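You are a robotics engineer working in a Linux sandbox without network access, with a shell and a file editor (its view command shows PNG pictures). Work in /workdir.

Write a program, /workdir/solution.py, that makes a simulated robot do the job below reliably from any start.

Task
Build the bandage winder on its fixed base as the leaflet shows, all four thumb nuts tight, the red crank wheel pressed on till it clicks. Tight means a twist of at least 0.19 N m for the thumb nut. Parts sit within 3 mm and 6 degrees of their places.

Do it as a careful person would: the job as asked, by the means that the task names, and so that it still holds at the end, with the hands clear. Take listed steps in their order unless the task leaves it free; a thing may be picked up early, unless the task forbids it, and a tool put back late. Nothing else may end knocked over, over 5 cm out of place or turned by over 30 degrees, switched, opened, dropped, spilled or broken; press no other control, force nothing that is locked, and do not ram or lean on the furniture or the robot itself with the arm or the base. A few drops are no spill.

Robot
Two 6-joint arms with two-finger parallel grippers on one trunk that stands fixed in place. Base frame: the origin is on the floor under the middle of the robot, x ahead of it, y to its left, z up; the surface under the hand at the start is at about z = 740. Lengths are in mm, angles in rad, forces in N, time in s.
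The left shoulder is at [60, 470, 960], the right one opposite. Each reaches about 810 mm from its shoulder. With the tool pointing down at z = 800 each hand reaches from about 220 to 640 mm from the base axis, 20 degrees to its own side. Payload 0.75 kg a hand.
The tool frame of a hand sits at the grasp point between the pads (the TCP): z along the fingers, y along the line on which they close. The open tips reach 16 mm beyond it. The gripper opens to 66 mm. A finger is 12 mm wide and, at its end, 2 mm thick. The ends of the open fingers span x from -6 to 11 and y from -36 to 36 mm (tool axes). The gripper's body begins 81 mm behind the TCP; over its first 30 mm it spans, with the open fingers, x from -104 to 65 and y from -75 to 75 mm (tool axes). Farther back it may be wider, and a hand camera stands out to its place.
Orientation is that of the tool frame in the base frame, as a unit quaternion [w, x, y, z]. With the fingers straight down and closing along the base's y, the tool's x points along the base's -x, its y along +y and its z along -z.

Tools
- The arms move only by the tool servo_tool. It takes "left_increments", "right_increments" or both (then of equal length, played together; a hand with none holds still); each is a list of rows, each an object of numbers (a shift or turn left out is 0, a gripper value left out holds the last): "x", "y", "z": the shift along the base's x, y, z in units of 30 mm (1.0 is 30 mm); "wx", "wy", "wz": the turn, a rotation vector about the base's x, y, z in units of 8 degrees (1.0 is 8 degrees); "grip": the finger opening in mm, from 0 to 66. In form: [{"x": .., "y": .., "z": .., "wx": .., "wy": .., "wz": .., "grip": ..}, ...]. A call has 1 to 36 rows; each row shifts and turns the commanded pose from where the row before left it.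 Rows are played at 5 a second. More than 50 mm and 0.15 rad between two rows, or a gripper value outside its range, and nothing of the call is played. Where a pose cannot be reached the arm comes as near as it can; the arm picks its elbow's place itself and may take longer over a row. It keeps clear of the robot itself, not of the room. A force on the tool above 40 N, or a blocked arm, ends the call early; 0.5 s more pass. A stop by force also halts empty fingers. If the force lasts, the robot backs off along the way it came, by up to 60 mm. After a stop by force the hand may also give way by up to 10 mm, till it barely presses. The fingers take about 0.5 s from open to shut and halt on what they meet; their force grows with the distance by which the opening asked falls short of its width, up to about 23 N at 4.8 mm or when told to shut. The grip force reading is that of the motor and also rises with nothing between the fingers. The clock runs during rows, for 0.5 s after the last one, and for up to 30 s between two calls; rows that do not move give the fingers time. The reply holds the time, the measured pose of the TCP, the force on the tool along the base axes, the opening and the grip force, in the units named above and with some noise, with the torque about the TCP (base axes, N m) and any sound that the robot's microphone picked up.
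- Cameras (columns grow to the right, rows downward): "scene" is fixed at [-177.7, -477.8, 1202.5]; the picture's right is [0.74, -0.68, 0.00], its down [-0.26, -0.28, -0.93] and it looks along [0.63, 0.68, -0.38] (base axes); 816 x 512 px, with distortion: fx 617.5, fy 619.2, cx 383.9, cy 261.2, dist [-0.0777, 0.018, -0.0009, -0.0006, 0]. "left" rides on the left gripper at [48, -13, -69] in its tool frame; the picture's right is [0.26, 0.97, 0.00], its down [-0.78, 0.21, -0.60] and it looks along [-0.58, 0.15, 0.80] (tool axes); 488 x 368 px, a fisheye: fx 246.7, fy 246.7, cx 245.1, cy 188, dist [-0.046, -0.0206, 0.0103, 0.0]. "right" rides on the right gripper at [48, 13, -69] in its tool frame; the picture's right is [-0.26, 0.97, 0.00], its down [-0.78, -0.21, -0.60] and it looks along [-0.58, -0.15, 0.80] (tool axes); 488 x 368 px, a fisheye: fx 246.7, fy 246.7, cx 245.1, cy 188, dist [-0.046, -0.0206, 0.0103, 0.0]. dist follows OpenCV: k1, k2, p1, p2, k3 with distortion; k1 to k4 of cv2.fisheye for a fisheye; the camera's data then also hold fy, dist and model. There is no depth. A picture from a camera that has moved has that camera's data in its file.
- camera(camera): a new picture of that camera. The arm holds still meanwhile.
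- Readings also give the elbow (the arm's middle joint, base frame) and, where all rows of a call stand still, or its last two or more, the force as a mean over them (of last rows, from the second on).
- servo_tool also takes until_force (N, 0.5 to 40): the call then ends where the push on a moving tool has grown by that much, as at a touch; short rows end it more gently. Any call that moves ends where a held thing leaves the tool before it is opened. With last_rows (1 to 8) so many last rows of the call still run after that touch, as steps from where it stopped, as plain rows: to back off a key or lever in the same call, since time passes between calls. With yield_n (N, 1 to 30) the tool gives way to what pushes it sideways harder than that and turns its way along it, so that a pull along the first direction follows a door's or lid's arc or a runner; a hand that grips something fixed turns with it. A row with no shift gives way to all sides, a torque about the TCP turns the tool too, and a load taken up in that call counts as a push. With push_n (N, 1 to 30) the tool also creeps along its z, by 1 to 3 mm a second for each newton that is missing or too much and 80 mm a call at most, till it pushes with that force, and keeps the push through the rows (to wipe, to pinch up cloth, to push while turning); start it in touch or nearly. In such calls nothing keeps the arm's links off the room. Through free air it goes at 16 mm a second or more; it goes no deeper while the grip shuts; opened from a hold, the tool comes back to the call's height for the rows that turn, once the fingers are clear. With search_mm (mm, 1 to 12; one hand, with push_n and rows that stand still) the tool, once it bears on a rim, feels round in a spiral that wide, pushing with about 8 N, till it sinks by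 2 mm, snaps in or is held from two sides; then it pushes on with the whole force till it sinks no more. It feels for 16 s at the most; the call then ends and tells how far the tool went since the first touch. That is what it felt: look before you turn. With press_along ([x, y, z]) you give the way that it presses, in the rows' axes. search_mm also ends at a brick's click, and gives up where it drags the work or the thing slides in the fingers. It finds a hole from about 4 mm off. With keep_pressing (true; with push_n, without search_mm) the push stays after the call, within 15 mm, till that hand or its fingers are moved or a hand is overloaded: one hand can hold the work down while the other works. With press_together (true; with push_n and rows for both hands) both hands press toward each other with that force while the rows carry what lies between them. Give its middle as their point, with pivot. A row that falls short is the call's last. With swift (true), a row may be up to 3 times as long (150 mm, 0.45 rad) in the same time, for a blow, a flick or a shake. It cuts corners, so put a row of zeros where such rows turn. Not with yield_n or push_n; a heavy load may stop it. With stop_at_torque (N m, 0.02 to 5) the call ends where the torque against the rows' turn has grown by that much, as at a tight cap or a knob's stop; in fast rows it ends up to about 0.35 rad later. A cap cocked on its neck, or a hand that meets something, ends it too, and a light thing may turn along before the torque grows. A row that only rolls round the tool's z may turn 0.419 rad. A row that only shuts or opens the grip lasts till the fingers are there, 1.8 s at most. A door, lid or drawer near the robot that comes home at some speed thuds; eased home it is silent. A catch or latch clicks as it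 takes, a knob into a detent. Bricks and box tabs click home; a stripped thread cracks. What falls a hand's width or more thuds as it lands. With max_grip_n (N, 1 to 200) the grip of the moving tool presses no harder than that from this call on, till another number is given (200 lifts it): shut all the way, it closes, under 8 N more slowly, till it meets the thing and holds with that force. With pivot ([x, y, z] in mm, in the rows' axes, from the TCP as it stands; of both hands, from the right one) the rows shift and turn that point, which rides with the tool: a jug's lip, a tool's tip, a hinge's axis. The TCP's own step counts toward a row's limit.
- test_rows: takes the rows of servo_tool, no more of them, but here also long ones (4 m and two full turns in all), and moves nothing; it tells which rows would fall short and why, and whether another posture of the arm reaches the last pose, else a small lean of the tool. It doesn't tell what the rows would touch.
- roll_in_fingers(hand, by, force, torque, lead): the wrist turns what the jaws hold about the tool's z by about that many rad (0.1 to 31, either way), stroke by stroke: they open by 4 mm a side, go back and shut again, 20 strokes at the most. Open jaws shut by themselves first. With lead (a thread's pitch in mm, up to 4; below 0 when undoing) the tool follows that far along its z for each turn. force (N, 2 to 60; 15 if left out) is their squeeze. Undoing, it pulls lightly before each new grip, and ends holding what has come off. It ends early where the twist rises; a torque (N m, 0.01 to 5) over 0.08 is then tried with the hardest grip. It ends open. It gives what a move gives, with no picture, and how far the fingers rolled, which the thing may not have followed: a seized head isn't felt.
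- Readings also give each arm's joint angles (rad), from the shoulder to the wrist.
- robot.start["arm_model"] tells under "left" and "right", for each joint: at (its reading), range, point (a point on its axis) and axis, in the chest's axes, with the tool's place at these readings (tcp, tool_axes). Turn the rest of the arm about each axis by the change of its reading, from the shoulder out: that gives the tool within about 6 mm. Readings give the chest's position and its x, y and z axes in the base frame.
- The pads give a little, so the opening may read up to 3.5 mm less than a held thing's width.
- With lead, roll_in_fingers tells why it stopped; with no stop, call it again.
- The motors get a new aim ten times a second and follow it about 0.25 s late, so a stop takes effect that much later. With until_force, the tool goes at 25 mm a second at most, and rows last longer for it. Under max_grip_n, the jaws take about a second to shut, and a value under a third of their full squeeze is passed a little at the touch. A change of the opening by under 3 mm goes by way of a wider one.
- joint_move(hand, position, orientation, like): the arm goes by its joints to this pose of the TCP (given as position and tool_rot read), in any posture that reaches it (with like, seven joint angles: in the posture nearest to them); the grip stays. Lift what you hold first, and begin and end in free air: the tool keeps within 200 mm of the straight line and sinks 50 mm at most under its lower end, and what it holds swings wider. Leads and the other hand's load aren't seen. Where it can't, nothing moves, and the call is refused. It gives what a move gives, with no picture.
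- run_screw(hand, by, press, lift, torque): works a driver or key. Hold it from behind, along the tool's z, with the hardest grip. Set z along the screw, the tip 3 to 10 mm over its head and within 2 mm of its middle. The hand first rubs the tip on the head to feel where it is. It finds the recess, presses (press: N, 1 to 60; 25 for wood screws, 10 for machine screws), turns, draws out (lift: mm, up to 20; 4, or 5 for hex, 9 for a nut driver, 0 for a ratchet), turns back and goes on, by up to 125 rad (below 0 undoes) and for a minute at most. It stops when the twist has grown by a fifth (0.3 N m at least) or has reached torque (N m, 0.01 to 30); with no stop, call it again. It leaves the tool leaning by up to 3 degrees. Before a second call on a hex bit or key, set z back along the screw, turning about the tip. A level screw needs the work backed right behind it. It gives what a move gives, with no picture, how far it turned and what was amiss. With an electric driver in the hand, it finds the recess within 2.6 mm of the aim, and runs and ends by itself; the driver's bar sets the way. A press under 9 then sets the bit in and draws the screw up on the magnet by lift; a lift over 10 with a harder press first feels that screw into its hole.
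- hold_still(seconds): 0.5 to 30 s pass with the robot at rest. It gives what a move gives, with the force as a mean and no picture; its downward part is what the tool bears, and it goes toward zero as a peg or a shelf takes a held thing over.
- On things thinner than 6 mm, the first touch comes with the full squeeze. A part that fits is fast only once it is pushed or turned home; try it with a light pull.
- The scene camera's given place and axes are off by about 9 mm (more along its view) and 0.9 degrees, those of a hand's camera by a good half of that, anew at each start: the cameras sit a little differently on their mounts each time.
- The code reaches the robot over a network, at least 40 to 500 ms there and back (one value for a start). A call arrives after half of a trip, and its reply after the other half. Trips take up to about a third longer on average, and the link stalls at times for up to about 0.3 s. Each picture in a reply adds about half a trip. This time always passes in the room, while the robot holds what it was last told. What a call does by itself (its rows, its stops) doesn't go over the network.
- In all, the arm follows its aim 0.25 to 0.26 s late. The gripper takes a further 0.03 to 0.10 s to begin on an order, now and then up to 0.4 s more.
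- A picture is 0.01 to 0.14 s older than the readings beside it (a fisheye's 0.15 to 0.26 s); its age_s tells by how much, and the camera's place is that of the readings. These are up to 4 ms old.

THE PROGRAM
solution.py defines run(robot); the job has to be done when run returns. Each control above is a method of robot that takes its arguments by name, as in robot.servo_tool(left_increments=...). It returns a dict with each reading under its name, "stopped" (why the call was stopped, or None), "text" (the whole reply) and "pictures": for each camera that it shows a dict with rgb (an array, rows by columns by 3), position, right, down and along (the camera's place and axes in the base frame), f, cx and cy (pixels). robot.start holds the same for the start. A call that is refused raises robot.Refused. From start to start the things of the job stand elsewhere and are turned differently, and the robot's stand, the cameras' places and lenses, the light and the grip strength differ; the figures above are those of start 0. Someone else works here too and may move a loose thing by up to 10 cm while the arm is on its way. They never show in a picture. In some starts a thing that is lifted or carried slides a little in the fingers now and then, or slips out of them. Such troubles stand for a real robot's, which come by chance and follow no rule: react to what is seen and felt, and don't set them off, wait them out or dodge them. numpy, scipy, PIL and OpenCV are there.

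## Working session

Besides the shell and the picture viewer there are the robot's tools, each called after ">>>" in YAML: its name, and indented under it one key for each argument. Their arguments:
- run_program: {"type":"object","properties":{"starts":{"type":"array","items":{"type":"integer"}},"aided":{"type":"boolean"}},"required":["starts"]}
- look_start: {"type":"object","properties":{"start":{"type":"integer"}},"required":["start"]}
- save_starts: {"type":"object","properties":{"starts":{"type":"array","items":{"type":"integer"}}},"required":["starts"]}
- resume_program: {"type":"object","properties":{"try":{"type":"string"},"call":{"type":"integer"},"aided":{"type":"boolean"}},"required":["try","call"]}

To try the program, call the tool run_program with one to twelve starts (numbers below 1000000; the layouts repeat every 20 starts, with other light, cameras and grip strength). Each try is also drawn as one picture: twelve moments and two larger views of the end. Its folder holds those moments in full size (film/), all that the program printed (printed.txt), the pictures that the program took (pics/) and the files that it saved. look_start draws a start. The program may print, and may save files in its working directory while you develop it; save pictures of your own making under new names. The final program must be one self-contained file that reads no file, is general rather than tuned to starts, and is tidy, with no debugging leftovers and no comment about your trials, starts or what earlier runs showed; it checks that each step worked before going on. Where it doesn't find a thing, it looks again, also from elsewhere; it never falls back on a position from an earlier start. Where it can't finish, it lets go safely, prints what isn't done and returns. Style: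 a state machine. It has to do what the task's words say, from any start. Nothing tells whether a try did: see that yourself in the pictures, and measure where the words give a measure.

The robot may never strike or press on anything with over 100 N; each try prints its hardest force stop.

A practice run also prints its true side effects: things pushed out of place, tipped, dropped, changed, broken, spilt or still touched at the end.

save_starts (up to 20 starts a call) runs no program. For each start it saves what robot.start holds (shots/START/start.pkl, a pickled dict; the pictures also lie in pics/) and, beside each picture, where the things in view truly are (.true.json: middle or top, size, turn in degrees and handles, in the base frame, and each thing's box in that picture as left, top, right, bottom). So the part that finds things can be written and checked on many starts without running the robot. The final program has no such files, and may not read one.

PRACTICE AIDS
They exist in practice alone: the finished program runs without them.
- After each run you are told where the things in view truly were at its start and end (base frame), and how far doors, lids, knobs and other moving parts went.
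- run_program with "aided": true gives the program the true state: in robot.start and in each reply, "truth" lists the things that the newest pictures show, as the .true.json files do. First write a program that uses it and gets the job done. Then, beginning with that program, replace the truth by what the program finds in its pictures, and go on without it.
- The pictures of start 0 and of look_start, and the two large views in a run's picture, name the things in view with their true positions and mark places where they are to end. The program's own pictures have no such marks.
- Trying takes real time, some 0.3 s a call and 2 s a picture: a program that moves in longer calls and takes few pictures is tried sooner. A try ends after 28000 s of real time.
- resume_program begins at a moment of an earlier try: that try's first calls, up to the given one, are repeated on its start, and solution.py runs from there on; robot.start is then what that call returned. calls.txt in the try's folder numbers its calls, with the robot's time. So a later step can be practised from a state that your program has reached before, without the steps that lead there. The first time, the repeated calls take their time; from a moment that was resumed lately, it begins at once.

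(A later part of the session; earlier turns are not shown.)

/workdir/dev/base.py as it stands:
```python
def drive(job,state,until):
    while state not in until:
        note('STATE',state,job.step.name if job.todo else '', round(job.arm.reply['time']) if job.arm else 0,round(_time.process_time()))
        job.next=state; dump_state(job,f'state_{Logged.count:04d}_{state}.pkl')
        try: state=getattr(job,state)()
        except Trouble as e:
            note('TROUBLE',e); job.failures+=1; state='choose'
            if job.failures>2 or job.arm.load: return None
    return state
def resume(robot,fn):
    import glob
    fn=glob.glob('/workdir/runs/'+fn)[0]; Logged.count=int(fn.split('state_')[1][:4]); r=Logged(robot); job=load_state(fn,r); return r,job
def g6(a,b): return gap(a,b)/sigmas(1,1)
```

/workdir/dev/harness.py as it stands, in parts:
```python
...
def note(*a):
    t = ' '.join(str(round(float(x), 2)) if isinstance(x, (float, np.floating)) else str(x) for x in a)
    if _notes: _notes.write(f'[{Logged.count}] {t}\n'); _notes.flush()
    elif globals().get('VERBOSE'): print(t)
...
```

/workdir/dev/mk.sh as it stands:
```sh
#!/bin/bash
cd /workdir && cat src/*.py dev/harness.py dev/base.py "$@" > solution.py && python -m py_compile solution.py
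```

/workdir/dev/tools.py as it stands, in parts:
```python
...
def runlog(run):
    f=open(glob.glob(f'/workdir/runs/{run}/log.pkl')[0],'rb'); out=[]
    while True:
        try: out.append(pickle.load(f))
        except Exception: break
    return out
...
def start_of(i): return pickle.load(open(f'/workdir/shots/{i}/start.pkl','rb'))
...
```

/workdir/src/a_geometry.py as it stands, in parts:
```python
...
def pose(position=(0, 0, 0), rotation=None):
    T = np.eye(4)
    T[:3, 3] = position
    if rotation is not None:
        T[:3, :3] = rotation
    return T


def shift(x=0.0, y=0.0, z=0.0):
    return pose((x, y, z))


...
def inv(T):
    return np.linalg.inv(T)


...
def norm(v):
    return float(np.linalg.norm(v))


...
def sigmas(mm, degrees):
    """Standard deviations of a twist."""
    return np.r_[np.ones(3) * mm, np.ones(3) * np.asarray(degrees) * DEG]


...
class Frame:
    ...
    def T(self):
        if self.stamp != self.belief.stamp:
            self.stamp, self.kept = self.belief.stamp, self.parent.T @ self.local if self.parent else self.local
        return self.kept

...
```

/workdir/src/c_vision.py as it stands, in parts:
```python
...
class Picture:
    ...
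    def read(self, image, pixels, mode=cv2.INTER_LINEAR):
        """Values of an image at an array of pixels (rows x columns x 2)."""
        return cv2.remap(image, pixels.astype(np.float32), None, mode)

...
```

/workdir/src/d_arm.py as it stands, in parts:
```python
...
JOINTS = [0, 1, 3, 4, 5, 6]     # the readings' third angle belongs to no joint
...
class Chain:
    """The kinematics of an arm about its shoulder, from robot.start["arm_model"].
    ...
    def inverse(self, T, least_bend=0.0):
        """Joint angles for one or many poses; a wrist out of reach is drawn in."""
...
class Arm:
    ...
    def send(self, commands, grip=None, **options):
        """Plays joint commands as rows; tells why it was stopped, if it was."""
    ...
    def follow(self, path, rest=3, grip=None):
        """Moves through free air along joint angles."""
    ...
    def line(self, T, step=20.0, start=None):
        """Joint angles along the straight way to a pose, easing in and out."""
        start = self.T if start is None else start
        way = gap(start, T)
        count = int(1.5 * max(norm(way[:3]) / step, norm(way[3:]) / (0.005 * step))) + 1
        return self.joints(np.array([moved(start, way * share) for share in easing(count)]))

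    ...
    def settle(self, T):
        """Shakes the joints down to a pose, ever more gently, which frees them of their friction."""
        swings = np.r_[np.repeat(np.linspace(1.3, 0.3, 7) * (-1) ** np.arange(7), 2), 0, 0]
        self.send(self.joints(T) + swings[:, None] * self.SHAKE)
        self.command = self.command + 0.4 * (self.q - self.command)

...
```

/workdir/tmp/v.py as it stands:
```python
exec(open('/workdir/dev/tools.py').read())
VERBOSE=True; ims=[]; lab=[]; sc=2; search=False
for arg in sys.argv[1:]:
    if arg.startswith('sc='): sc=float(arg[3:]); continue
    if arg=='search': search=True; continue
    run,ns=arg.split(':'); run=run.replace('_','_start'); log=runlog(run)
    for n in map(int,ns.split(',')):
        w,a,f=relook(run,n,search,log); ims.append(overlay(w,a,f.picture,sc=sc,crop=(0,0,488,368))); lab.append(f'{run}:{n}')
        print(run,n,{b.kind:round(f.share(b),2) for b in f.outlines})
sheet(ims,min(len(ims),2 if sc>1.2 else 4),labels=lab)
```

```bash
cd /workdir; cut -c1-420 runs/009_start12/notes.txt; head -3 runs/009_start12/calls.txt; tail -3 runs/009_start12/calls.txt
```

```text
[61] deeper [ 0.06 -0.13 65.12  0.18 -0.41 -0.1 ] [ 2.  -2.4  2.2] [ 2.01 20.8   6.09 -0.75 -2.78  2.2 ]
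[62] up [-0.85  1.9  82.06 -0.    0.63  0.14] [ 0.1 -0.4 -4.7] [ -1.54 -20.37  -9.67   0.9    4.41  -2.18]
[64] load 1 0.51 [ 1.59  0.04 -0.86 -0.1   0.4   0.07]
[64] hover(0, 0, 0) [-0.29 -0.27 85.48  0.35 -0.38  0.08] [ 0.8 -0.3 -1.9] [-2.28 -2.56  2.38  1.17 -4.93 -3.49]
[65]   down [-0.36 -1.04 70.75 -0.33 -0.4   0.1 ] [-2.3  0.   6.4] [-3.42 23.18  6.16  2.91 -3.76 -3.99]
[66] load 1 0.66 [ 2.44 -0.25 -0.59  0.24  3.41 -0.29]
[66]   seen [ 2.35  0.03 71.79  0.76 -4.16  0.48] [-2.3  0.   6.4] [-3.42 23.18  6.16  2.91 -3.76 -3.99]
[67]   up [ 0.52  1.78 81.07  0.98 -3.8   0.56] [-0.6 -1.4 -5.5] [ -2.24 -18.76 -13.76   2.1    7.36  -3.25]
[69] load 1 0.49 [-0.21  0.05  0.12 -0.01 -0.25  0.15]
[69] load 4 0.48 [-0.2   0.06  0.07 -0.01 -0.24  0.16]
[69] hover(1.5, 0, 0) [ 2.35 -0.22 89.44 -0.14  0.19 -0.25] [-9.4  8.  -3.1] [ 0.67 -2.01 12.3  -0.97 -9.99  1.61]
[70]   down [ 5.94 -1.86 78.3  -0.81 -1.3   0.02] [-9.1  7.3 11.1] [ 3.25 24.38 11.41 -2.46 -4.81  3.11]
[71]   search [ 2.88 -0.   65.19 -0.55 -1.19  0.04] [-0.1 -0.6  4.6] [0. 0. 0. 0. 0. 0.]
[71] time: 198.9
left_position: [520.0, 137.3, 875.2]
left_tool_rot: [-0.022, 0.999, -0.034, 0.021]
left_wrist_force: [-0.1, -0.6, 4.6]
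left_mean force: [1.91, -0.55, 9.58]
left_ft_torque: [-0.03, -0.07, -0.01]
left_gripper_width: 15.2
left_grip_force: 32.6
left_joint angles: [0.648, 0.869, 0.0, 0.813, -0.061, 1.45, -2.555]
left_elbow: [273.6, 309.5, 1106.7]
right_position: [254.0, -439.1, 995.7]
right
[72] load 1 0.41 [-1.4   0.3  -0.18 -0.2  -1.97  0.5 ]
[72] load 4 0.37 [-1.35  0.3  -0.26 -0.22 -1.95  0.49]
[72]   seen [ 0.94  0.02 65.35 -0.81  0.78 -0.47] [-0.1 -0.6  4.6] [0. 0. 0. 0. 0. 0.]
[73]   up [-0.59  1.36 82.33 -0.24  1.26 -0.45] [-1.8  1.2 -3.7] [ -1.23 -21.37  -7.44   0.96   2.17   2.47]
[75] load 1 0.34 [ 0.05  0.04 -0.21 -0.13  0.07 -0.12]
[75] load 4 0.35 [ 0.02  0.04 -0.13 -0.12  0.02 -0.11]
[75] hover(0, 1.5, 0) [-1.79  0.53 80.87 -0.13  0.26  0.17] [ 7.3 -4.3 -0.8] [-0.97 -2.69 -4.62 -1.92  3.81 -1.29]
[76]   down [ 1.28 -0.94 78.21 -0.71 -0.67 -0.15] [ 2.2 -4.1 19.3] [-3.06 24.15 11.73 -3.77 -7.98 -2.32]
[77]   search [ 4.11 -1.32  1.82 -0.48 -0.8  -0.72] [-3.5  1.7  0.1] [0. 0. 0. 0. 0. 0.]
[77] time: 220.9
left_position: [520.8, 135.7, 811.1]
left_tool_rot: [-0.025, 0.998, -0.045, 0.033]
left_wrist_force: [-3.5, 1.7, 0.1]
left_mean force: [-0.47, -1.6, 5.28]
left_ft_torque: [-0.07, -0.23, -0.01]
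left_gripper_width: 15.2
left_grip_force: 32.5
left_joint angles: [0.656, 0.925, 0.0, 0.927, -0.084, 1.264, -2.555]
left_elbow: [277.8, 302.8, 1094.5]
right_position: [253.7, -439.3, 995.2]
right
[78] load 1 0.41 [-0.81 -0.26  0.37  0.25 -1.09 -0.39]
[78] load 4 0.4 [-1.15 -0.26  0.37  0.26 -1.49 -0.35]
[78]   seen [ 1.93 -0.24  1.27 -0.21  0.71 -0.41] [-3.5  1.7  0.1] [0. 0. 0. 0. 0. 0.]
[79]   up [-0.28  0.95 76.9   0.11  0.94 -0.45] [ 0.6 -0.4 -5.6] [  2.55 -18.82 -17.9    0.7   11.77   2.56]
[81] load 1 0.29 [ 0.52  0.01 -0.57 -0.02  0.65  0.1 ]
[81] load 4 0.29 [ 0.61  0.01 -0.66 -0.04  0.72  0.09]
[81] hover(-2.5, 0, 0) [-1.1   1.17 88.39 -0.04  0.08  0.12] [-0.4  0.5 -0.9] [ 2.35 -0.62  6.84 -0.83 -7.84  1.41]
[82]   down [ 0.43 -1.01 77.87 -0.46 -1.08  0.06] [ 3.5 -1.5 18.1] [ 2.68 24.9   9.92 -1.52 -5.95  2.36]
[83]   search [ 6.53 -1.81 72.19 -0.47 -1.31  0.17] [-2.4  0.8  1.5] [0. 0. 0. 0. 0. 0.]
[83] time: 243.3
left_position: [523.7, 134.2, 882.0]
left_tool_rot: [-0.024, 0.998, -0.034, 0.051]
left_wrist_force: [-2.4, 0.8, 1.5]
left_mean force: [-0.85, 1.6, 10.0]
left_ft_torque: [-0.04, -0.15, -0.03]
left_gripper_width: 15.2
left_grip_force: 33.1
left_joint angles: [0.661, 0.841, 0.0, 0.848, -0.101, 1.398, -2.536]
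left_elbow: [264.1, 305.5, 1117.0]
right_position: [253.9, -439.4, 995.1]
right_
[84] load 1 0.39 [-4.14 -0.32  0.49  0.33 -5.74 -0.31]
[84] load 4 0.65 [-5.68 -0.34  0.6   0.37 -7.46 -0.17]
[84]   seen [ 0.58 -1.66 71.42 -0.28  6.19  0.24] [-2.4  0.8  1.5] [0. 0. 0. 0. 0. 0.]
[85]   up [ 0.31 -0.06 82.83  0.16  6.43  0.06] [-1.1  2.  -6.3] [  0.36 -20.83  -8.19   1.05   3.7    1.21]
[87] load 1 0.58 [-1.78  0.1   0.19 -0.14 -2.56  0.1 ]
[87] hover(0, -2.5, 0) [-3.58 -3.79 81.08 -0.2   2.85 -0.07] [ 8.1 -6.5  0.6] [-1.45 -1.91 -4.95 -1.55  4.62 -1.98]
[88]   down [ 1.21 -4.52 77.77 -0.49 -0.75  0.05] [ 5.1 -3.6  5.7] [  2.17 -12.99   9.99  -2.58  -7.42   2.42]
[89]   search [ 10.01  -9.45  33.27  -0.86 -10.39   1.55] [-1.  -0.5  4.8] [0. 0. 0. 0. 0. 0.]
[89] time: 273.9
left_position: [515.8, 119.1, 840.8]
left_tool_rot: [-0.01, 0.976, -0.041, 0.215]
left_wrist_force: [-1.0, -0.5, 4.8]
left_mean force: [-0.32, -0.51, 8.17]
left_ft_torque: [-0.05, 0.03, 0.03]
left_gripper_width: 15.2
left_grip_force: 33.1
left_joint angles: [0.757, 0.707, 0.0, 1.306, -0.4, 0.846, -2.244]
left_elbow: [232.7, 305.4, 1149.0]
right_position: [254.0, -439.4, 995.1]
right_to
[90] load 1 0.27 [-1.18 -0.05  0.51  0.4   1.3   1.04]
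[90] load 4 0.45 [15.68 -0.17 -8.01  0.34 22.55  0.14]
[90]   seen [  9.86  -9.28  33.38  -0.71 -10.38   1.72] [-1.  -0.5  4.8] [0. 0. 0. 0. 0. 0.]
[91]   up [ 7.48 -7.95 78.45 -0.32 -9.59  1.55] [ 0.1  0.5 -6. ] [  0.89 -22.31  -9.18   1.34   4.39  -1.73]
[93] load 1 0.29 [-1.93  0.05  0.09 -0.34 -0.02 -0.93]
[93] load 4 0.4 [15.02 -0.11 -7.95 -0.6  21.71 -1.71]
[93] hover(0, 0, 1.5) [-2.9  -5.15 89.21 -0.5  -0.09  2.  ] [-7.5  3.3 -3.6] [ -5.49   2.53   2.42  -1.13  -3.26 -11.13]
[94]   down [-0.16 -5.89 70.21 -1.09 -0.75  1.69] [ 1.8 -7.1  4.1] [-4.83 22.82  5.78 -4.27  0.45 -5.92]
[95] load 1 0.26 [ 2.17 -0.3   2.25  0.06  2.5  -1.01]
[95] load 4 0.39 [14.72 -0.33 -7.54 -0.32 21.16 -1.85]
[95]   seen [-0.14 -5.93 70.21 -1.05 -0.78  1.7 ] [ 1.8 -7.1  4.1] [-4.83 22.82  5.78 -4.27  0.45 -5.92]
[96]   up [-2.82 -5.12 77.38 -0.66  0.07  1.91] [-0.6 -3.8 -6.4] [ -3.11 -23.23  -8.81   1.9    4.19  -4.11]
1 5.5 s servo_tool
2 7.8 s servo_tool
3 7.9 s camera
94 289.3 s servo_tool
95 289.4 s camera
96 293.3 s servo_tool
```

```bash
cd /workdir; cat > tmp/w5.py <<'E'
exec(open('/workdir/dev/tools.py').read())
np.set_printoptions(precision=1,suppress=True)
def rd(o,side):
    w,x,y,z=o[side+'_tool_rot']; return pose(o[side+'_position'],Rotation.from_quat([x,y,z,w]).as_matrix())
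def cam(d): return pose(d['position'],Rotation.from_matrix(np.array([d['right'],d['down'],d['along']]).T).as_matrix())
st=start_of(12); ch=Chain(st,'left'); M=inv(rd(st,'left'))@cam(st['pictures']['left'])
log=runlog('009_start12'); Q=lambda T: ch.inverse(inv(ch.shoulder)@T)
for n,(name,k,o) in enumerate(log):
    if name=='camera':
        p=log[n-1][2]; print(n+60,list(o.keys()) if n<5 else '',(Q(cam(o['pictures']['left'])@inv(M))-Q(rd(p,'left')))*1000, o['pictures']['left'].get('age_s'))
print(log[11][2]['text'][-700:]); print(log[17][2]['text'][-500:]); print(log[23][2]['text'][-500:])
print(log[3][2]['text'][:400])
E
python tmp/w5.py
```

```text
64 ['stopped', 'text', 'taken', 'truth', 'pictures'] [ -1.8   6.9 -12.2  -2.4   5.8  -3.5] 0.215
66  [ -2.1   6.7 -11.4  -1.7   5.   -1.2] 0.205
69  [ -1.7   8.3 -15.2  -3.4   6.   -2.3] 0.224
72  [ -2.    7.9 -13.3  -2.1   6.7  -2.3] 0.206
75  [ -2.7   7.  -11.7  -1.2   5.3  -3.7] 0.2
78  [-2.1  5.5 -9.6 -2.1  2.9 -4.1] 0.223
81  [ -1.7   8.5 -14.7  -2.6   7.3  -2.7] 0.201
84  [ -1.9   5.8 -10.3  -1.8   4.7  -4.1] 0.208
87  [ -1.7   6.  -11.   -1.9   6.3  -3.5] 0.232
90  [-2.1  2.9 -5.1 -2.4  2.1 -1.9] 0.224
93  [-2.2  5.5 -9.6 -0.1  4.7 -5.5] 0.209
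95  [-1.7  5.1 -8.9 -1.   4.3 -3.3] 0.217
position: [254.0, -439.1, 995.7]
right_tool_rot: [0.022, 0.013, 0.999, -0.02]
right_wrist_force: [0.3, 0.1, -0.2]
right_mean force: [0.49, 0.13, -0.15]
right_ft_torque: [0.01, -0.03, -0.03]
right_gripper_width: 24.0
right_grip_force: 0.0
right_joint angles: [0.206, -0.552, 0.0, 2.295, -0.049, 1.363, 0.239]
right_elbow: [-44.1, -491.0, 1247.8]
left joints allow a turn about the tool's z of: [0.349, -5.585]
the left tool went since the first touch: [-3.0, 1.7, -13.4]
chest position: [-0.1, 0.0, 960.0]
chest axes: [[1.0, 0.0, 0.0001], [0.0, 1.0, 0.0], [-0.0001, 0.0, 1.0]]
stopped in row 2 (left hand): it sank and bears again, or is held from two sides; the commanded pose is now the measured one
pper_width: 24.0
right_grip_force: 0.1
right_joint angles: [0.206, -0.553, 0.0, 2.297, -0.049, 1.361, 0.239]
right_elbow: [-45.5, -491.8, 1247.0]
left joints allow a turn about the tool's z of: [0.349, -5.585]
the left tool went since the first touch: [2.4, 0.1, -77.1]
chest position: [-0.1, 0.0, 960.0]
chest axes: [[1.0, 0.0, 0.0001], [0.0, 1.0, 0.0], [-0.0001, 0.0, 1.0]]
stopped in row 2 (left hand): it sank and bears again, or is held from two sides; the commanded pose is now the measured one
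ipper_width: 24.0
right_grip_force: 0.0
right_joint angles: [0.206, -0.553, 0.0, 2.299, -0.049, 1.36, 0.239]
right_elbow: [-45.5, -491.8, 1247.0]
left joints allow a turn about the tool's z of: [0.524, -5.585]
the left tool went since the first touch: [5.9, -0.8, -5.8]
chest position: [-0.1, 0.0, 960.0]
chest axes: [[1.0, 0.0, 0.0001], [0.0, 1.0, 0.0], [-0.0001, 0.0, 1.0]]
stopped in row 2 (left hand): it sank and bears again, or is held from two sides; the commanded pose is now the measured one
time: 174.2
left_position: [517.5, 135.2, 896.3]
left_tool_rot: [-0.038, 0.998, -0.031, 0.046]
left_wrist_force: [0.8, -0.3, -1.9]
left_ft_torque: [-0.07, -0.01, 0.0]
left_gripper_width: 15.2
left_grip_force: 33.0
left_joint angles: [0.672, 0.831, 0.0, 0.82, -0.117, 1.463, -2.522]
left_elbow: [267.4, 307.3, 1118.0]
right_position: [254.0, -439.0, 995.3]
right_tool_rot: [0.022, 0.013, 0.999, -0.019
```

```bash
cd /workdir; cat > dev/x4.py <<'E'
def run(robot):
    r,job=resume(robot,'008_start12/state_0060_low.pkl')
    arm,part,pl=job.arm,job.part,job.planner
    seat=lambda h: job.seat@shift(z=h)
    H=lambda T: T@inv(part.local)
    D=pl.handling.depth
    J=lambda: np.array(arm.reply['left_joint angles'])[JOINTS]*1000
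    arm.follow(arm.line(H(seat(D+25)),5))
    arm.settle(H(seat(D+25)))
    for j in (4,3,5,0,2,1):
        c0=arm.command.copy(); j0=J(); p0=arm.reading[:3,3].copy(); out=[]; st=(2 if j in(0,3,4,5) else 4)/1000
        for k in list(range(1,9))+list(range(7,-9,-1))+[0]:
            c=c0.copy(); c[j]+=k*st; arm.send([c]); out.append((k*st*1000,*(J()-j0),*(arm.reading[:3,3]-p0)))
        out=np.array(out); note('joint',j); note(' cmd',out[:,0].round().astype(int)); note(' got',out[:,1+j].round().astype(int)); note(' dist',np.linalg.norm(out[:,7:],axis=1).round(1)); note(' others',np.ptp(out[:,1:7],axis=0))
E
dev/mk.sh dev/x4.py
```

```text
(no output)
```

>>> resume_program:
  try: "008_start12"
  call: 60

```text
start 12: the program ran to its end; ended at 289 s after 152 calls; force stops 0; side effects: bw cheek is still touched; picture: runs/010_start12/film.png
truly, at the start (base frame, mm): winder cheek middle [606.0, -78.0, 768.0], turned 103.0 degrees; brass bearing middle [373.0, 100.0, 750.0], turned 152.0 degrees; clamp bar middle [544.0, -207.0, 746.0], turned 91.0 degrees; winder cheek middle [623.0, -130.0, 768.0], turned -91.0 degrees; brass bearing middle [687.0, 153.0, 750.0], turned -6.0 degrees; clamp bar middle [642.0, -308.0, 746.0], turned -121.0 degrees; guide roller middle [469.0, 292.0, 760.0], turned -1.0 degrees; guide roller middle [509.0, 291.0, 760.0], turned -1.0 degrees; guide roller middle [549.0, 291.0, 760.0], turned -1.0 degrees; winder spindle middle [589.0, 280.0, 761.0], turned -1.0 degrees; thumb nut middle [413.0, -138.0, 748.0], turned -71.0 degrees; thumb nut middle [363.0, -250.0, 748.0], turned 48.0 degrees; thumb nut middle [464.0, -88.0, 748.0], turned 45.0 degrees; thumb nut middle [487.0, -279.0, 748.0], turned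 -67.0 degrees; crank wheel middle [404.0, 187.0, 762.0], turned -5.0 degrees; notched rest middle [529.0, 291.0, 751.0], turned -91.0 degrees
truly, at the end (base frame, mm): winder cheek middle [606.0, -78.0, 768.0], turned 103.0 degrees; brass bearing middle [373.0, 100.0, 750.0], turned 152.0 degrees; clamp bar middle [544.0, -207.0, 746.0], turned 91.0 degrees; winder cheek middle [539.0, 140.0, 893.0], turned -89.0 degrees; brass bearing middle [687.0, 153.0, 750.0], turned -6.0 degrees; clamp bar middle [642.0, -308.0, 746.0], turned -121.0 degrees; guide roller middle [469.0, 292.0, 760.0], turned -1.0 degrees; guide roller middle [509.0, 291.0, 760.0], turned -1.0 degrees; guide roller middle [549.0, 291.0, 760.0], turned -1.0 degrees; winder spindle middle [589.0, 280.0, 761.0], turned -1.0 degrees; thumb nut middle [413.0, -138.0, 748.0], turned -71.0 degrees; thumb nut middle [363.0, -250.0, 748.0], turned 48.0 degrees; thumb nut middle [464.0, -88.0, 748.0], turned 45.0 degrees; thumb nut middle [487.0, -279.0, 748.0], turned -67.0 degrees; crank wheel middle [404.0, 187.0, 762.0], turned -5.0 degrees; notched rest middle [529.0, 291.0, 751.0], turned -91.0 degrees
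```

```bash
cd /workdir; cat runs/010_start12/notes.txt
```

```text
[87] joint 4
[87]  cmd [  2   4   6   8  10  12  14  16  14  12  10   8   6   4   2   0  -2  -4  -6  -8 -10 -12 -14 -16   0]
[87]  got [  0  -4   9   9   9   9   9  10  10  10  10   9   9   9   9   0   5   5   5   3   2   2  -4 -14   0]
[87]  dist [0.1 0.6 2.  2.  2.  2.1 2.  2.  2.1 2.2 2.3 2.3 2.3 2.5 2.7 1.6 2.7 3.  3.7 4.  4.7 5.2 5.9 7.  4.9]
[87]  others [ 0.  4. 12.  1. 24.  1.]
[112] joint 3
[112]  cmd [  2   4   6   8  10  12  14  16  14  12  10   8   6   4   2   0  -2  -4  -6  -8 -10 -12 -14 -16   0]
[112]  got [  0   0   6   6   6   6  11  11  11  11  11  11  11   2   2   2   2  -7  -7  -7  -7  -7 -15 -15  -1]
[112]  dist [0.4 0.4 1.6 1.6 1.6 1.6 2.8 3.  3.1 3.  3.  3.  2.8 1.3 1.3 1.3 1.2 1.2 1.3 1.4 1.3 1.3 2.6 2.6 0.8]
[112]  others [ 1.  0.  7. 26.  4.  0.]
[137] joint 5
[137]  cmd [  2   4   6   8  10  12  14  16  14  12  10   8   6   4   2   0  -2  -4  -6  -8 -10 -12 -14 -16   0]
[137]  got [ 0  0  0  6  6  6  6 13 13 13 13  8  8  8  8  6  5  5  0  0 -4 -4 -4 -7 -2]
[137]  dist [0.4 0.4 0.4 0.9 0.9 0.9 0.9 1.  1.1 1.2 1.2 1.2 1.2 1.3 1.3 1.2 1.2 1.2 1.2 1.2 1.2 1.2 1.2 1.  1. ]
[137]  others [ 0.  2.  4.  2.  3. 20.]
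[162] joint 0
[162]  cmd [  2   4   6   8  10  12  14  16  14  12  10   8   6   4   2   0  -2  -4  -6  -8 -10 -12 -14 -16   0]
[162]  got [  0   4   6   7   7   9  11  13  13  13  13  11   9   9   6   4   0  -3  -3  -5  -7  -8 -12 -15  -3]
[162]  dist [0.1 1.2 2.6 3.5 4.8 5.4 6.9 7.4 7.5 7.2 7.2 6.9 5.3 5.8 4.1 2.9 1.9 2.2 2.1 3.2 4.1 5.3 7.2 8.7 4. ]
[162]  others [28.  1. 16.  7. 14.  7.]
[187] joint 2
[187]  cmd [  4   8  12  16  20  24  28  32  28  24  20  16  12   8   4   0  -4  -8 -12 -16 -20 -24 -28 -32   0]
[187]  got [ 11  11  21  21  21  21  33  33  33  33  26  21  21   7   7   7   4   4   4  -2  -2 -10 -10 -21   5]
[187]  dist [ 3.3  3.5  6.5  6.6  8.   8.  11.3 11.6 12.1 12.3 10.2  7.2  7.4  3.6  2.7  2.4  1.9  1.9  1.5  1.4  1.9  3.9  4.7  7.7  2.6]
[187]  others [ 3.  0. 54.  2. 15.  1.]
[212] joint 1
[212]  cmd [  4   8  12  16  20  24  28  32  28  24  20  16  12   8   4   0  -4  -8 -12 -16 -20 -24 -28 -32   0]
[212]  got [ 0  0  0  0  3  3 12 12 14 14 14 14 14 14 14 14 14 14 12 12  8  8  7 -4 -4]
[212]  dist [2.3 2.4 3.2 2.9 4.1 3.9 8.6 9.  9.2 7.8 6.4 6.3 6.5 6.8 6.8 8.9 8.9 9.1 8.  7.6 4.7 4.4 3.3 1.9 1.9]
[212]  others [ 2. 18. 14.  3. 11.  1.]
```

```bash
cd /workdir; cat > tmp/w6.py <<'E'
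exec(open('/workdir/dev/tools.py').read())
log=runlog('010_start12')
J=lambda o: np.array(o['left_joint angles'])[JOINTS]*1000
j0=J(log[2][2]); p0=np.array(log[2][2]['left_position']); C=np.zeros(6)
for n in list(range(3,28))+list(range(78,128)):
    pass
for n in range(3,153):
    k,o=log[n][1:]
    for r in k['left_increments']: C+=np.array([r.get(a,0) for a in ('x','y','z','wx','wy','wz')])*sigmas(30,8)
    if n<28 or 78<=n<128: print(n,C[:3].round(1),(C[3:]*1000).round().astype(int),'|',(J(o)-j0).round().astype(int),(np.array(o['left_position'])-p0-C[:3]).round(1),np.array(o['left_wrist_force']).round().astype(int))
E
python tmp/w6.py
```

```text
3 [-0.3  0.3 -0. ] [1 2 0] | [0 0 0 0 0 0] [ 0.3 -0.3  0.1] [ 3 -3 -1]
4 [-0.6  0.5 -0.1] [2 3 0] | [ 0  0  2  0 -4  0] [ 0.8 -0.7 -0.4] [11 -8  0]
5 [-0.9  0.8 -0.1] [4 5 1] | [ 0  0 -5  0  9  0] [ 0.3 -0.3  1.9] [-3  3 -4]
6 [-1.3  1.  -0.1] [5 6 1] | [ 0  0 -5  0  9  0] [ 0.7 -0.6  2. ] [ 7 -6  1]
7 [-1.6  1.3 -0.1] [6 8 1] | [ 0  0 -5  0  9  0] [ 1.  -0.9  2. ] [ 6 -5  1]
8 [-1.9  1.5 -0.2] [7 9 1] | [ 0  0 -3  0  9  0] [ 1.3 -1.   2.1] [ 6 -4  1]
9 [-2.2  1.8 -0.2] [ 9 11  2] | [ 0 -2 -2  0  9  0] [ 1.1 -1.   1.6] [ 1 -1 -1]
10 [-2.5  2.  -0.2] [10 13  2] | [ 0 -2 -2  0 10  0] [ 1.4 -1.2  1.7] [ 1 -1 -1]
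11 [-2.2  1.8 -0.2] [ 9 11  2] | [ 0 -2 -2  0 10  0] [ 1.1 -1.   1.8] [ 2 -1 -1]
12 [-1.9  1.5 -0.2] [7 9 1] | [ 0 -2 -2  0 10  0] [ 0.8 -0.7  1.9] [ 1 -1 -2]
13 [-1.6  1.3 -0.1] [6 8 1] | [ 0 -2 -2  0 10  0] [ 0.5 -0.5  1.9] [ 1 -2 -2]
14 [-1.3  1.  -0.1] [5 6 1] | [ 0 -2 -3  0  9  0] [ 0.3 -0.3  2. ] [ 2 -2  0]
15 [-0.9  0.8 -0.1] [4 5 1] | [ 0 -2 -3  0  9  0] [-0.1 -0.1  2.1] [-1  0 -2]
16 [-0.6  0.5 -0.1] [2 3 0] | [ 0 -2 -3  0  9  0] [-0.3  0.1  2.3] [-2  1 -2]
17 [-0.3  0.3 -0. ] [1 2 0] | [ 0 -2 -3  0  9  0] [-0.9  0.5  2.3] [-1  1 -1]
18 [ 0.  0. -0.] [0 0 0] | [ 0 -2 -2  0  0 -1] [ 0.2 -0.2  1.6] [-6  4 -3]
19 [ 0.3 -0.3  0. ] [-1 -2  0] | [ 0 -2 -5  0  5 -1] [-0.4  0.4  2.7] [-8  5 -4]
20 [ 0.6 -0.5  0.1] [-2 -3  0] | [ 0 -2 -5  0  5 -1] [-0.6  0.5  2.9] [-5  4 -3]
21 [ 0.9 -0.8  0.1] [-4 -5 -1] | [ 0 -2 -7  0  5 -1] [-0.7  0.3  3.6] [-6  4 -3]
22 [ 1.3 -1.   0.1] [-5 -6 -1] | [ 0 -2 -9  0  3 -1] [-0.8  0.2  3.8] [-7  5 -3]
23 [ 1.6 -1.3  0.2] [-6 -8 -1] | [ 0 -2 -9  0  2 -1] [-0.7  0.3  4.3] [-3  3 -1]
24 [ 1.9 -1.5  0.2] [-7 -9 -1] | [  0  -2 -10   0   2  -1] [-0.8  0.3  4.7] [-7  4 -3]
25 [ 2.2 -1.8  0.2] [ -9 -11  -2] | [  0  -2 -10   0  -4  -1] [ 0.  -0.3  4.8] [-2  2  0]
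26 [ 2.5 -2.   0.3] [-10 -13  -2] | [  0  -2 -10  -1 -14  -1] [ 1.1 -1.2  4.8] [ 5 -4  0]
27 [0. 0. 0.] [0 0 0] | [ 0 -4 -9  0  0 -1] [ 1.2 -1.4  4.5] [ 0  0 -1]
78 [-0.7 -0.9  0. ] [ 0  0 -2] | [ 1 -6 -5 -3  0 -1] [ 1.  -0.7  4.9] [0 2 0]
79 [-1.3 -1.8  0. ] [ 0  0 -4] | [ 5 -6 -5 -3  0  0] [ 1.1 -0.8  5.1] [-2  1 -2]
80 [-2.  -2.8  0. ] [ 0  0 -6] | [ 7 -6 -5 -3  0  2] [ 0.9 -0.9  5.2] [-2  2 -1]
81 [-2.7 -3.7  0. ] [ 0  0 -8] | [ 8 -6 -5 -3  0  4] [ 0.9 -0.7  4.9] [-2  2 -2]
82 [-3.4 -4.6  0. ] [  0   0 -10] | [ 8 -6 -5  2 -2  0] [ 1.3 -1.2  5. ] [ 8 -6  1]
83 [-4.  -5.5  0. ] [  0   0 -12] | [10 -6  0  4 -5  0] [ 1.3 -0.4  3.6] [ 8 -6  1]
84 [-4.7 -6.4  0. ] [  0   0 -14] | [12 -6  0  4 -5  0] [ 1.2 -0.8  3.3] [ 8 -6  1]
85 [-5.4 -7.3  0. ] [  0   0 -16] | [14 -6  0  4 -5  0] [ 1.5 -0.2  3.2] [ 8 -7  1]
86 [-4.7 -6.4  0. ] [  0   0 -14] | [14 -6  2  2 -5  0] [ 0.7 -1.1  3.1] [ 7 -5  0]
87 [-4.  -5.5  0. ] [  0   0 -12] | [14 -7  2  2 -4  0] [-0.5 -1.3  3.3] [-3  4 -3]
88 [-3.4 -4.6  0. ] [  0   0 -10] | [14 -7  2  2 -4  0] [-1.1 -2.2  3.4] [ 6 -4  1]
89 [-2.7 -3.7  0. ] [ 0  0 -8] | [12 -7  2  2 -4  0] [-1.6 -2.8  3.3] [ 5 -4  1]
90 [-2.  -2.8  0. ] [ 0  0 -6] | [10 -7  2  2 -4 -1] [-1.3 -2.4  3.3] [ 4 -3 -1]
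91 [-1.3 -1.8  0. ] [ 0  0 -4] | [10 -7  2  2  2  0] [-3.  -3.   3.4] [-6  4 -3]
92 [-0.7 -0.9  0. ] [ 0  0 -2] | [ 7 -7  2  2  2  0] [-2.4 -2.8  3.7] [-4  3 -3]
93 [0. 0. 0.] [0 0 0] | [ 5 -7  2  2  0  0] [-2.2 -2.6  3.6] [ 5 -4  2]
94 [0.7 0.9 0. ] [0 0 2] | [ 1 -7  2  2  0  0] [-1.9 -2.   3.7] [-5  4 -2]
95 [1.3 1.8 0. ] [0 0 4] | [-2 -7  2  2  0 -3] [-1.5 -1.5  3.8] [-6  5 -3]
96 [2.  2.8 0. ] [0 0 6] | [-2 -7 -5  2  7 -1] [-1.6 -2.5  5.8] [-9  6 -4]
97 [2.7 3.7 0. ] [0 0 8] | [-4 -7 -7  2  7 -1] [-1.8 -2.7  6.6] [-1  1 -1]
98 [3.3 4.6 0. ] [ 0  0 10] | [-6 -7 -7  2  7 -1] [-1.6 -2.8  6.5] [ 0  0 -1]
99 [4.  5.6 0. ] [ 0  0 12] | [ -7  -7 -10   2   9  -1] [-1.6 -3.3  7.8] [-9  8 -3]
100 [4.6 6.5 0. ] [ 0  0 14] | [-11  -7 -14   2   9  -3] [-0.9 -2.9  8.4] [-10   8  -3]
101 [5.3 7.4 0. ] [ 0  0 16] | [-14  -7 -14   2   3  -3] [ 0.6 -3.3  8.2] [ 4 -4  1]
102 [0. 0. 0.] [0 0 0] | [ -2  -7 -14   2   3  -1] [ 2.1 -1.   8.3] [-2  2 -2]
103 [-0.6  0.5 -1.3] [3 3 0] | [-2 -7 -3  2 -2 -1] [ 1.7 -1.3  6.5] [ 7 -6  2]
104 [-1.2  1.  -2.5] [5 6 0] | [-2 -7 -3  2  0 -1] [ 2.  -1.7  7.6] [-1  2 -1]
105 [-1.9  1.5 -3.8] [ 8 10  0] | [-2 -7  7  2 -5 -1] [ 1.8 -1.5  6.1] [ 5 -4  0]
106 [-2.5  2.  -5. ] [10 13  0] | [-2 -7  7  2 -5 -1] [ 2.3 -1.9  7.2] [ 2 -2  0]
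107 [-3.2  2.5 -6.3] [13 16  0] | [ 0 -7  7  2  5 -1] [ 1.2 -1.1  8.2] [-7  6 -2]
108 [-3.8  3.  -7.5] [15 19  0] | [ 0 -7  7  2  3 -1] [ 1.9 -1.9  9.2] [ 7 -5  1]
109 [-4.4  3.5 -8.8] [18 22  0] | [ 0 -7 19  2 -4 -1] [ 2.  -1.8  7.1] [ 4 -3  0]
110 [ -5.1   4.  -10. ] [20 25  0] | [ 0 -7 19  2 -2 -1] [ 2.2 -2.   8.3] [ 0  0 -2]
111 [-4.4  3.5 -8.8] [18 22  0] | [ 0 -7 19  2  0 -1] [ 0.9 -1.2  6.9] [-2  2 -1]
112 [-3.8  3.  -7.5] [15 19  0] | [ 0 -7 19  2  3 -1] [-0.2 -0.4  5.7] [-6  5 -2]
113 [-3.2  2.5 -6.3] [13 16  0] | [ 0 -7 12  2  5 -1] [-0.1 -0.6  6.4] [-9  7 -4]
114 [-2.5  2.  -5. ] [10 13  0] | [ 0 -7  7  2 -2 -1] [ 1.6 -1.9  6.9] [ 7 -4  1]
115 [-1.9  1.5 -3.8] [ 8 10  0] | [ 0 -7  7  2  2 -1] [ 0.5 -1.1  5.7] [-6  5 -2]
116 [-1.2  1.  -2.5] [5 6 0] | [ 0 -7 -7  2 10 -1] [ 0.5 -1.1  8.8] [-7  5 -2]
117 [-0.6  0.5 -1.3] [3 3 0] | [ 0 -7 -7  2  5 -1] [ 0.9 -1.4  7.6] [-4  3 -1]
118 [ 0. -0.  0.] [0 0 0] | [ 0 -7 -7  2  3 -1] [ 0.8 -1.2  6.3] [ 5 -4  1]
119 [ 0.6 -0.5  1.3] [-3 -3  0] | [  0  -7 -10   2   5  -1] [ 0.1 -0.5  5.7] [-9  7 -4]
120 [ 1.2 -1.   2.5] [-5 -6  0] | [  0  -7 -10   2  -4  -1] [ 0.8 -1.5  4.7] [ 8 -6  2]
121 [ 1.8 -1.5  3.8] [ -8 -10   0] | [  0  -7 -10   2   2  -1] [-0.4 -0.4  3.5] [-8  6 -4]
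122 [ 2.5 -1.9  5.1] [-10 -13   0] | [  0  -7 -16   2   2  -1] [-0.6 -0.5  3.5] [-8  6 -5]
123 [ 3.1 -2.4  6.4] [-13 -16   0] | [  0  -7 -16   2  -2  -1] [-0.7 -0.4  2.5] [ 0  0 -1]
124 [ 3.7 -2.9  7.6] [-15 -19   0] | [  0  -7 -24   2   2  -1] [-0.6 -0.3  3.7] [-8  6 -3]
125 [ 4.2 -3.3  8.9] [-18 -22   0] | [  1  -7 -24   0   2   0] [-1.4 -1.1  2.6] [ 1  0 -1]
126 [ 4.8 -3.8 10.2] [-20 -25   0] | [  1  -7 -35   0   5  -1] [-0.9 -1.3  4.4] [-9  8 -4]
127 [ 0. -0.  0.] [0 0 0] | [ 1 -7 -9  0  0  0] [ 0.7 -2.6  6.8] [ 8 -6  1]
```

```bash
cd /workdir; OMP_NUM_THREADS=1 python tmp/v.py sc=1.7 009_12:64,66,75,81
```

```text
load 1 0.51 [ 1.59  0.04 -0.86 -0.1   0.4   0.07]
009_start12 64 {'plate': 0.81, 'cheek': 0.84, 'bar': 0.97, 'nut': 0.51}
load 1 0.66 [ 2.44 -0.25 -0.59  0.24  3.41 -0.29]
009_start12 66 {'plate': 0.78, 'cheek': 0.81, 'bar': 0.91, 'nut': 0.54}
load 1 0.34 [ 0.05  0.04 -0.21 -0.13  0.07 -0.12]
load 4 0.35 [ 0.02  0.04 -0.13 -0.12  0.02 -0.11]
009_start12 75 {'plate': 0.8, 'cheek': 0.81, 'bar': 0.94, 'nut': 0.6}
load 1 0.29 [ 0.52  0.01 -0.57 -0.02  0.65  0.1 ]
load 4 0.29 [ 0.61  0.01 -0.66 -0.04  0.72  0.09]
009_start12 81 {'plate': 0.82, 'cheek': 0.88, 'roller': 0.34, 'bar': 0.97, 'nut': 0.51}
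```

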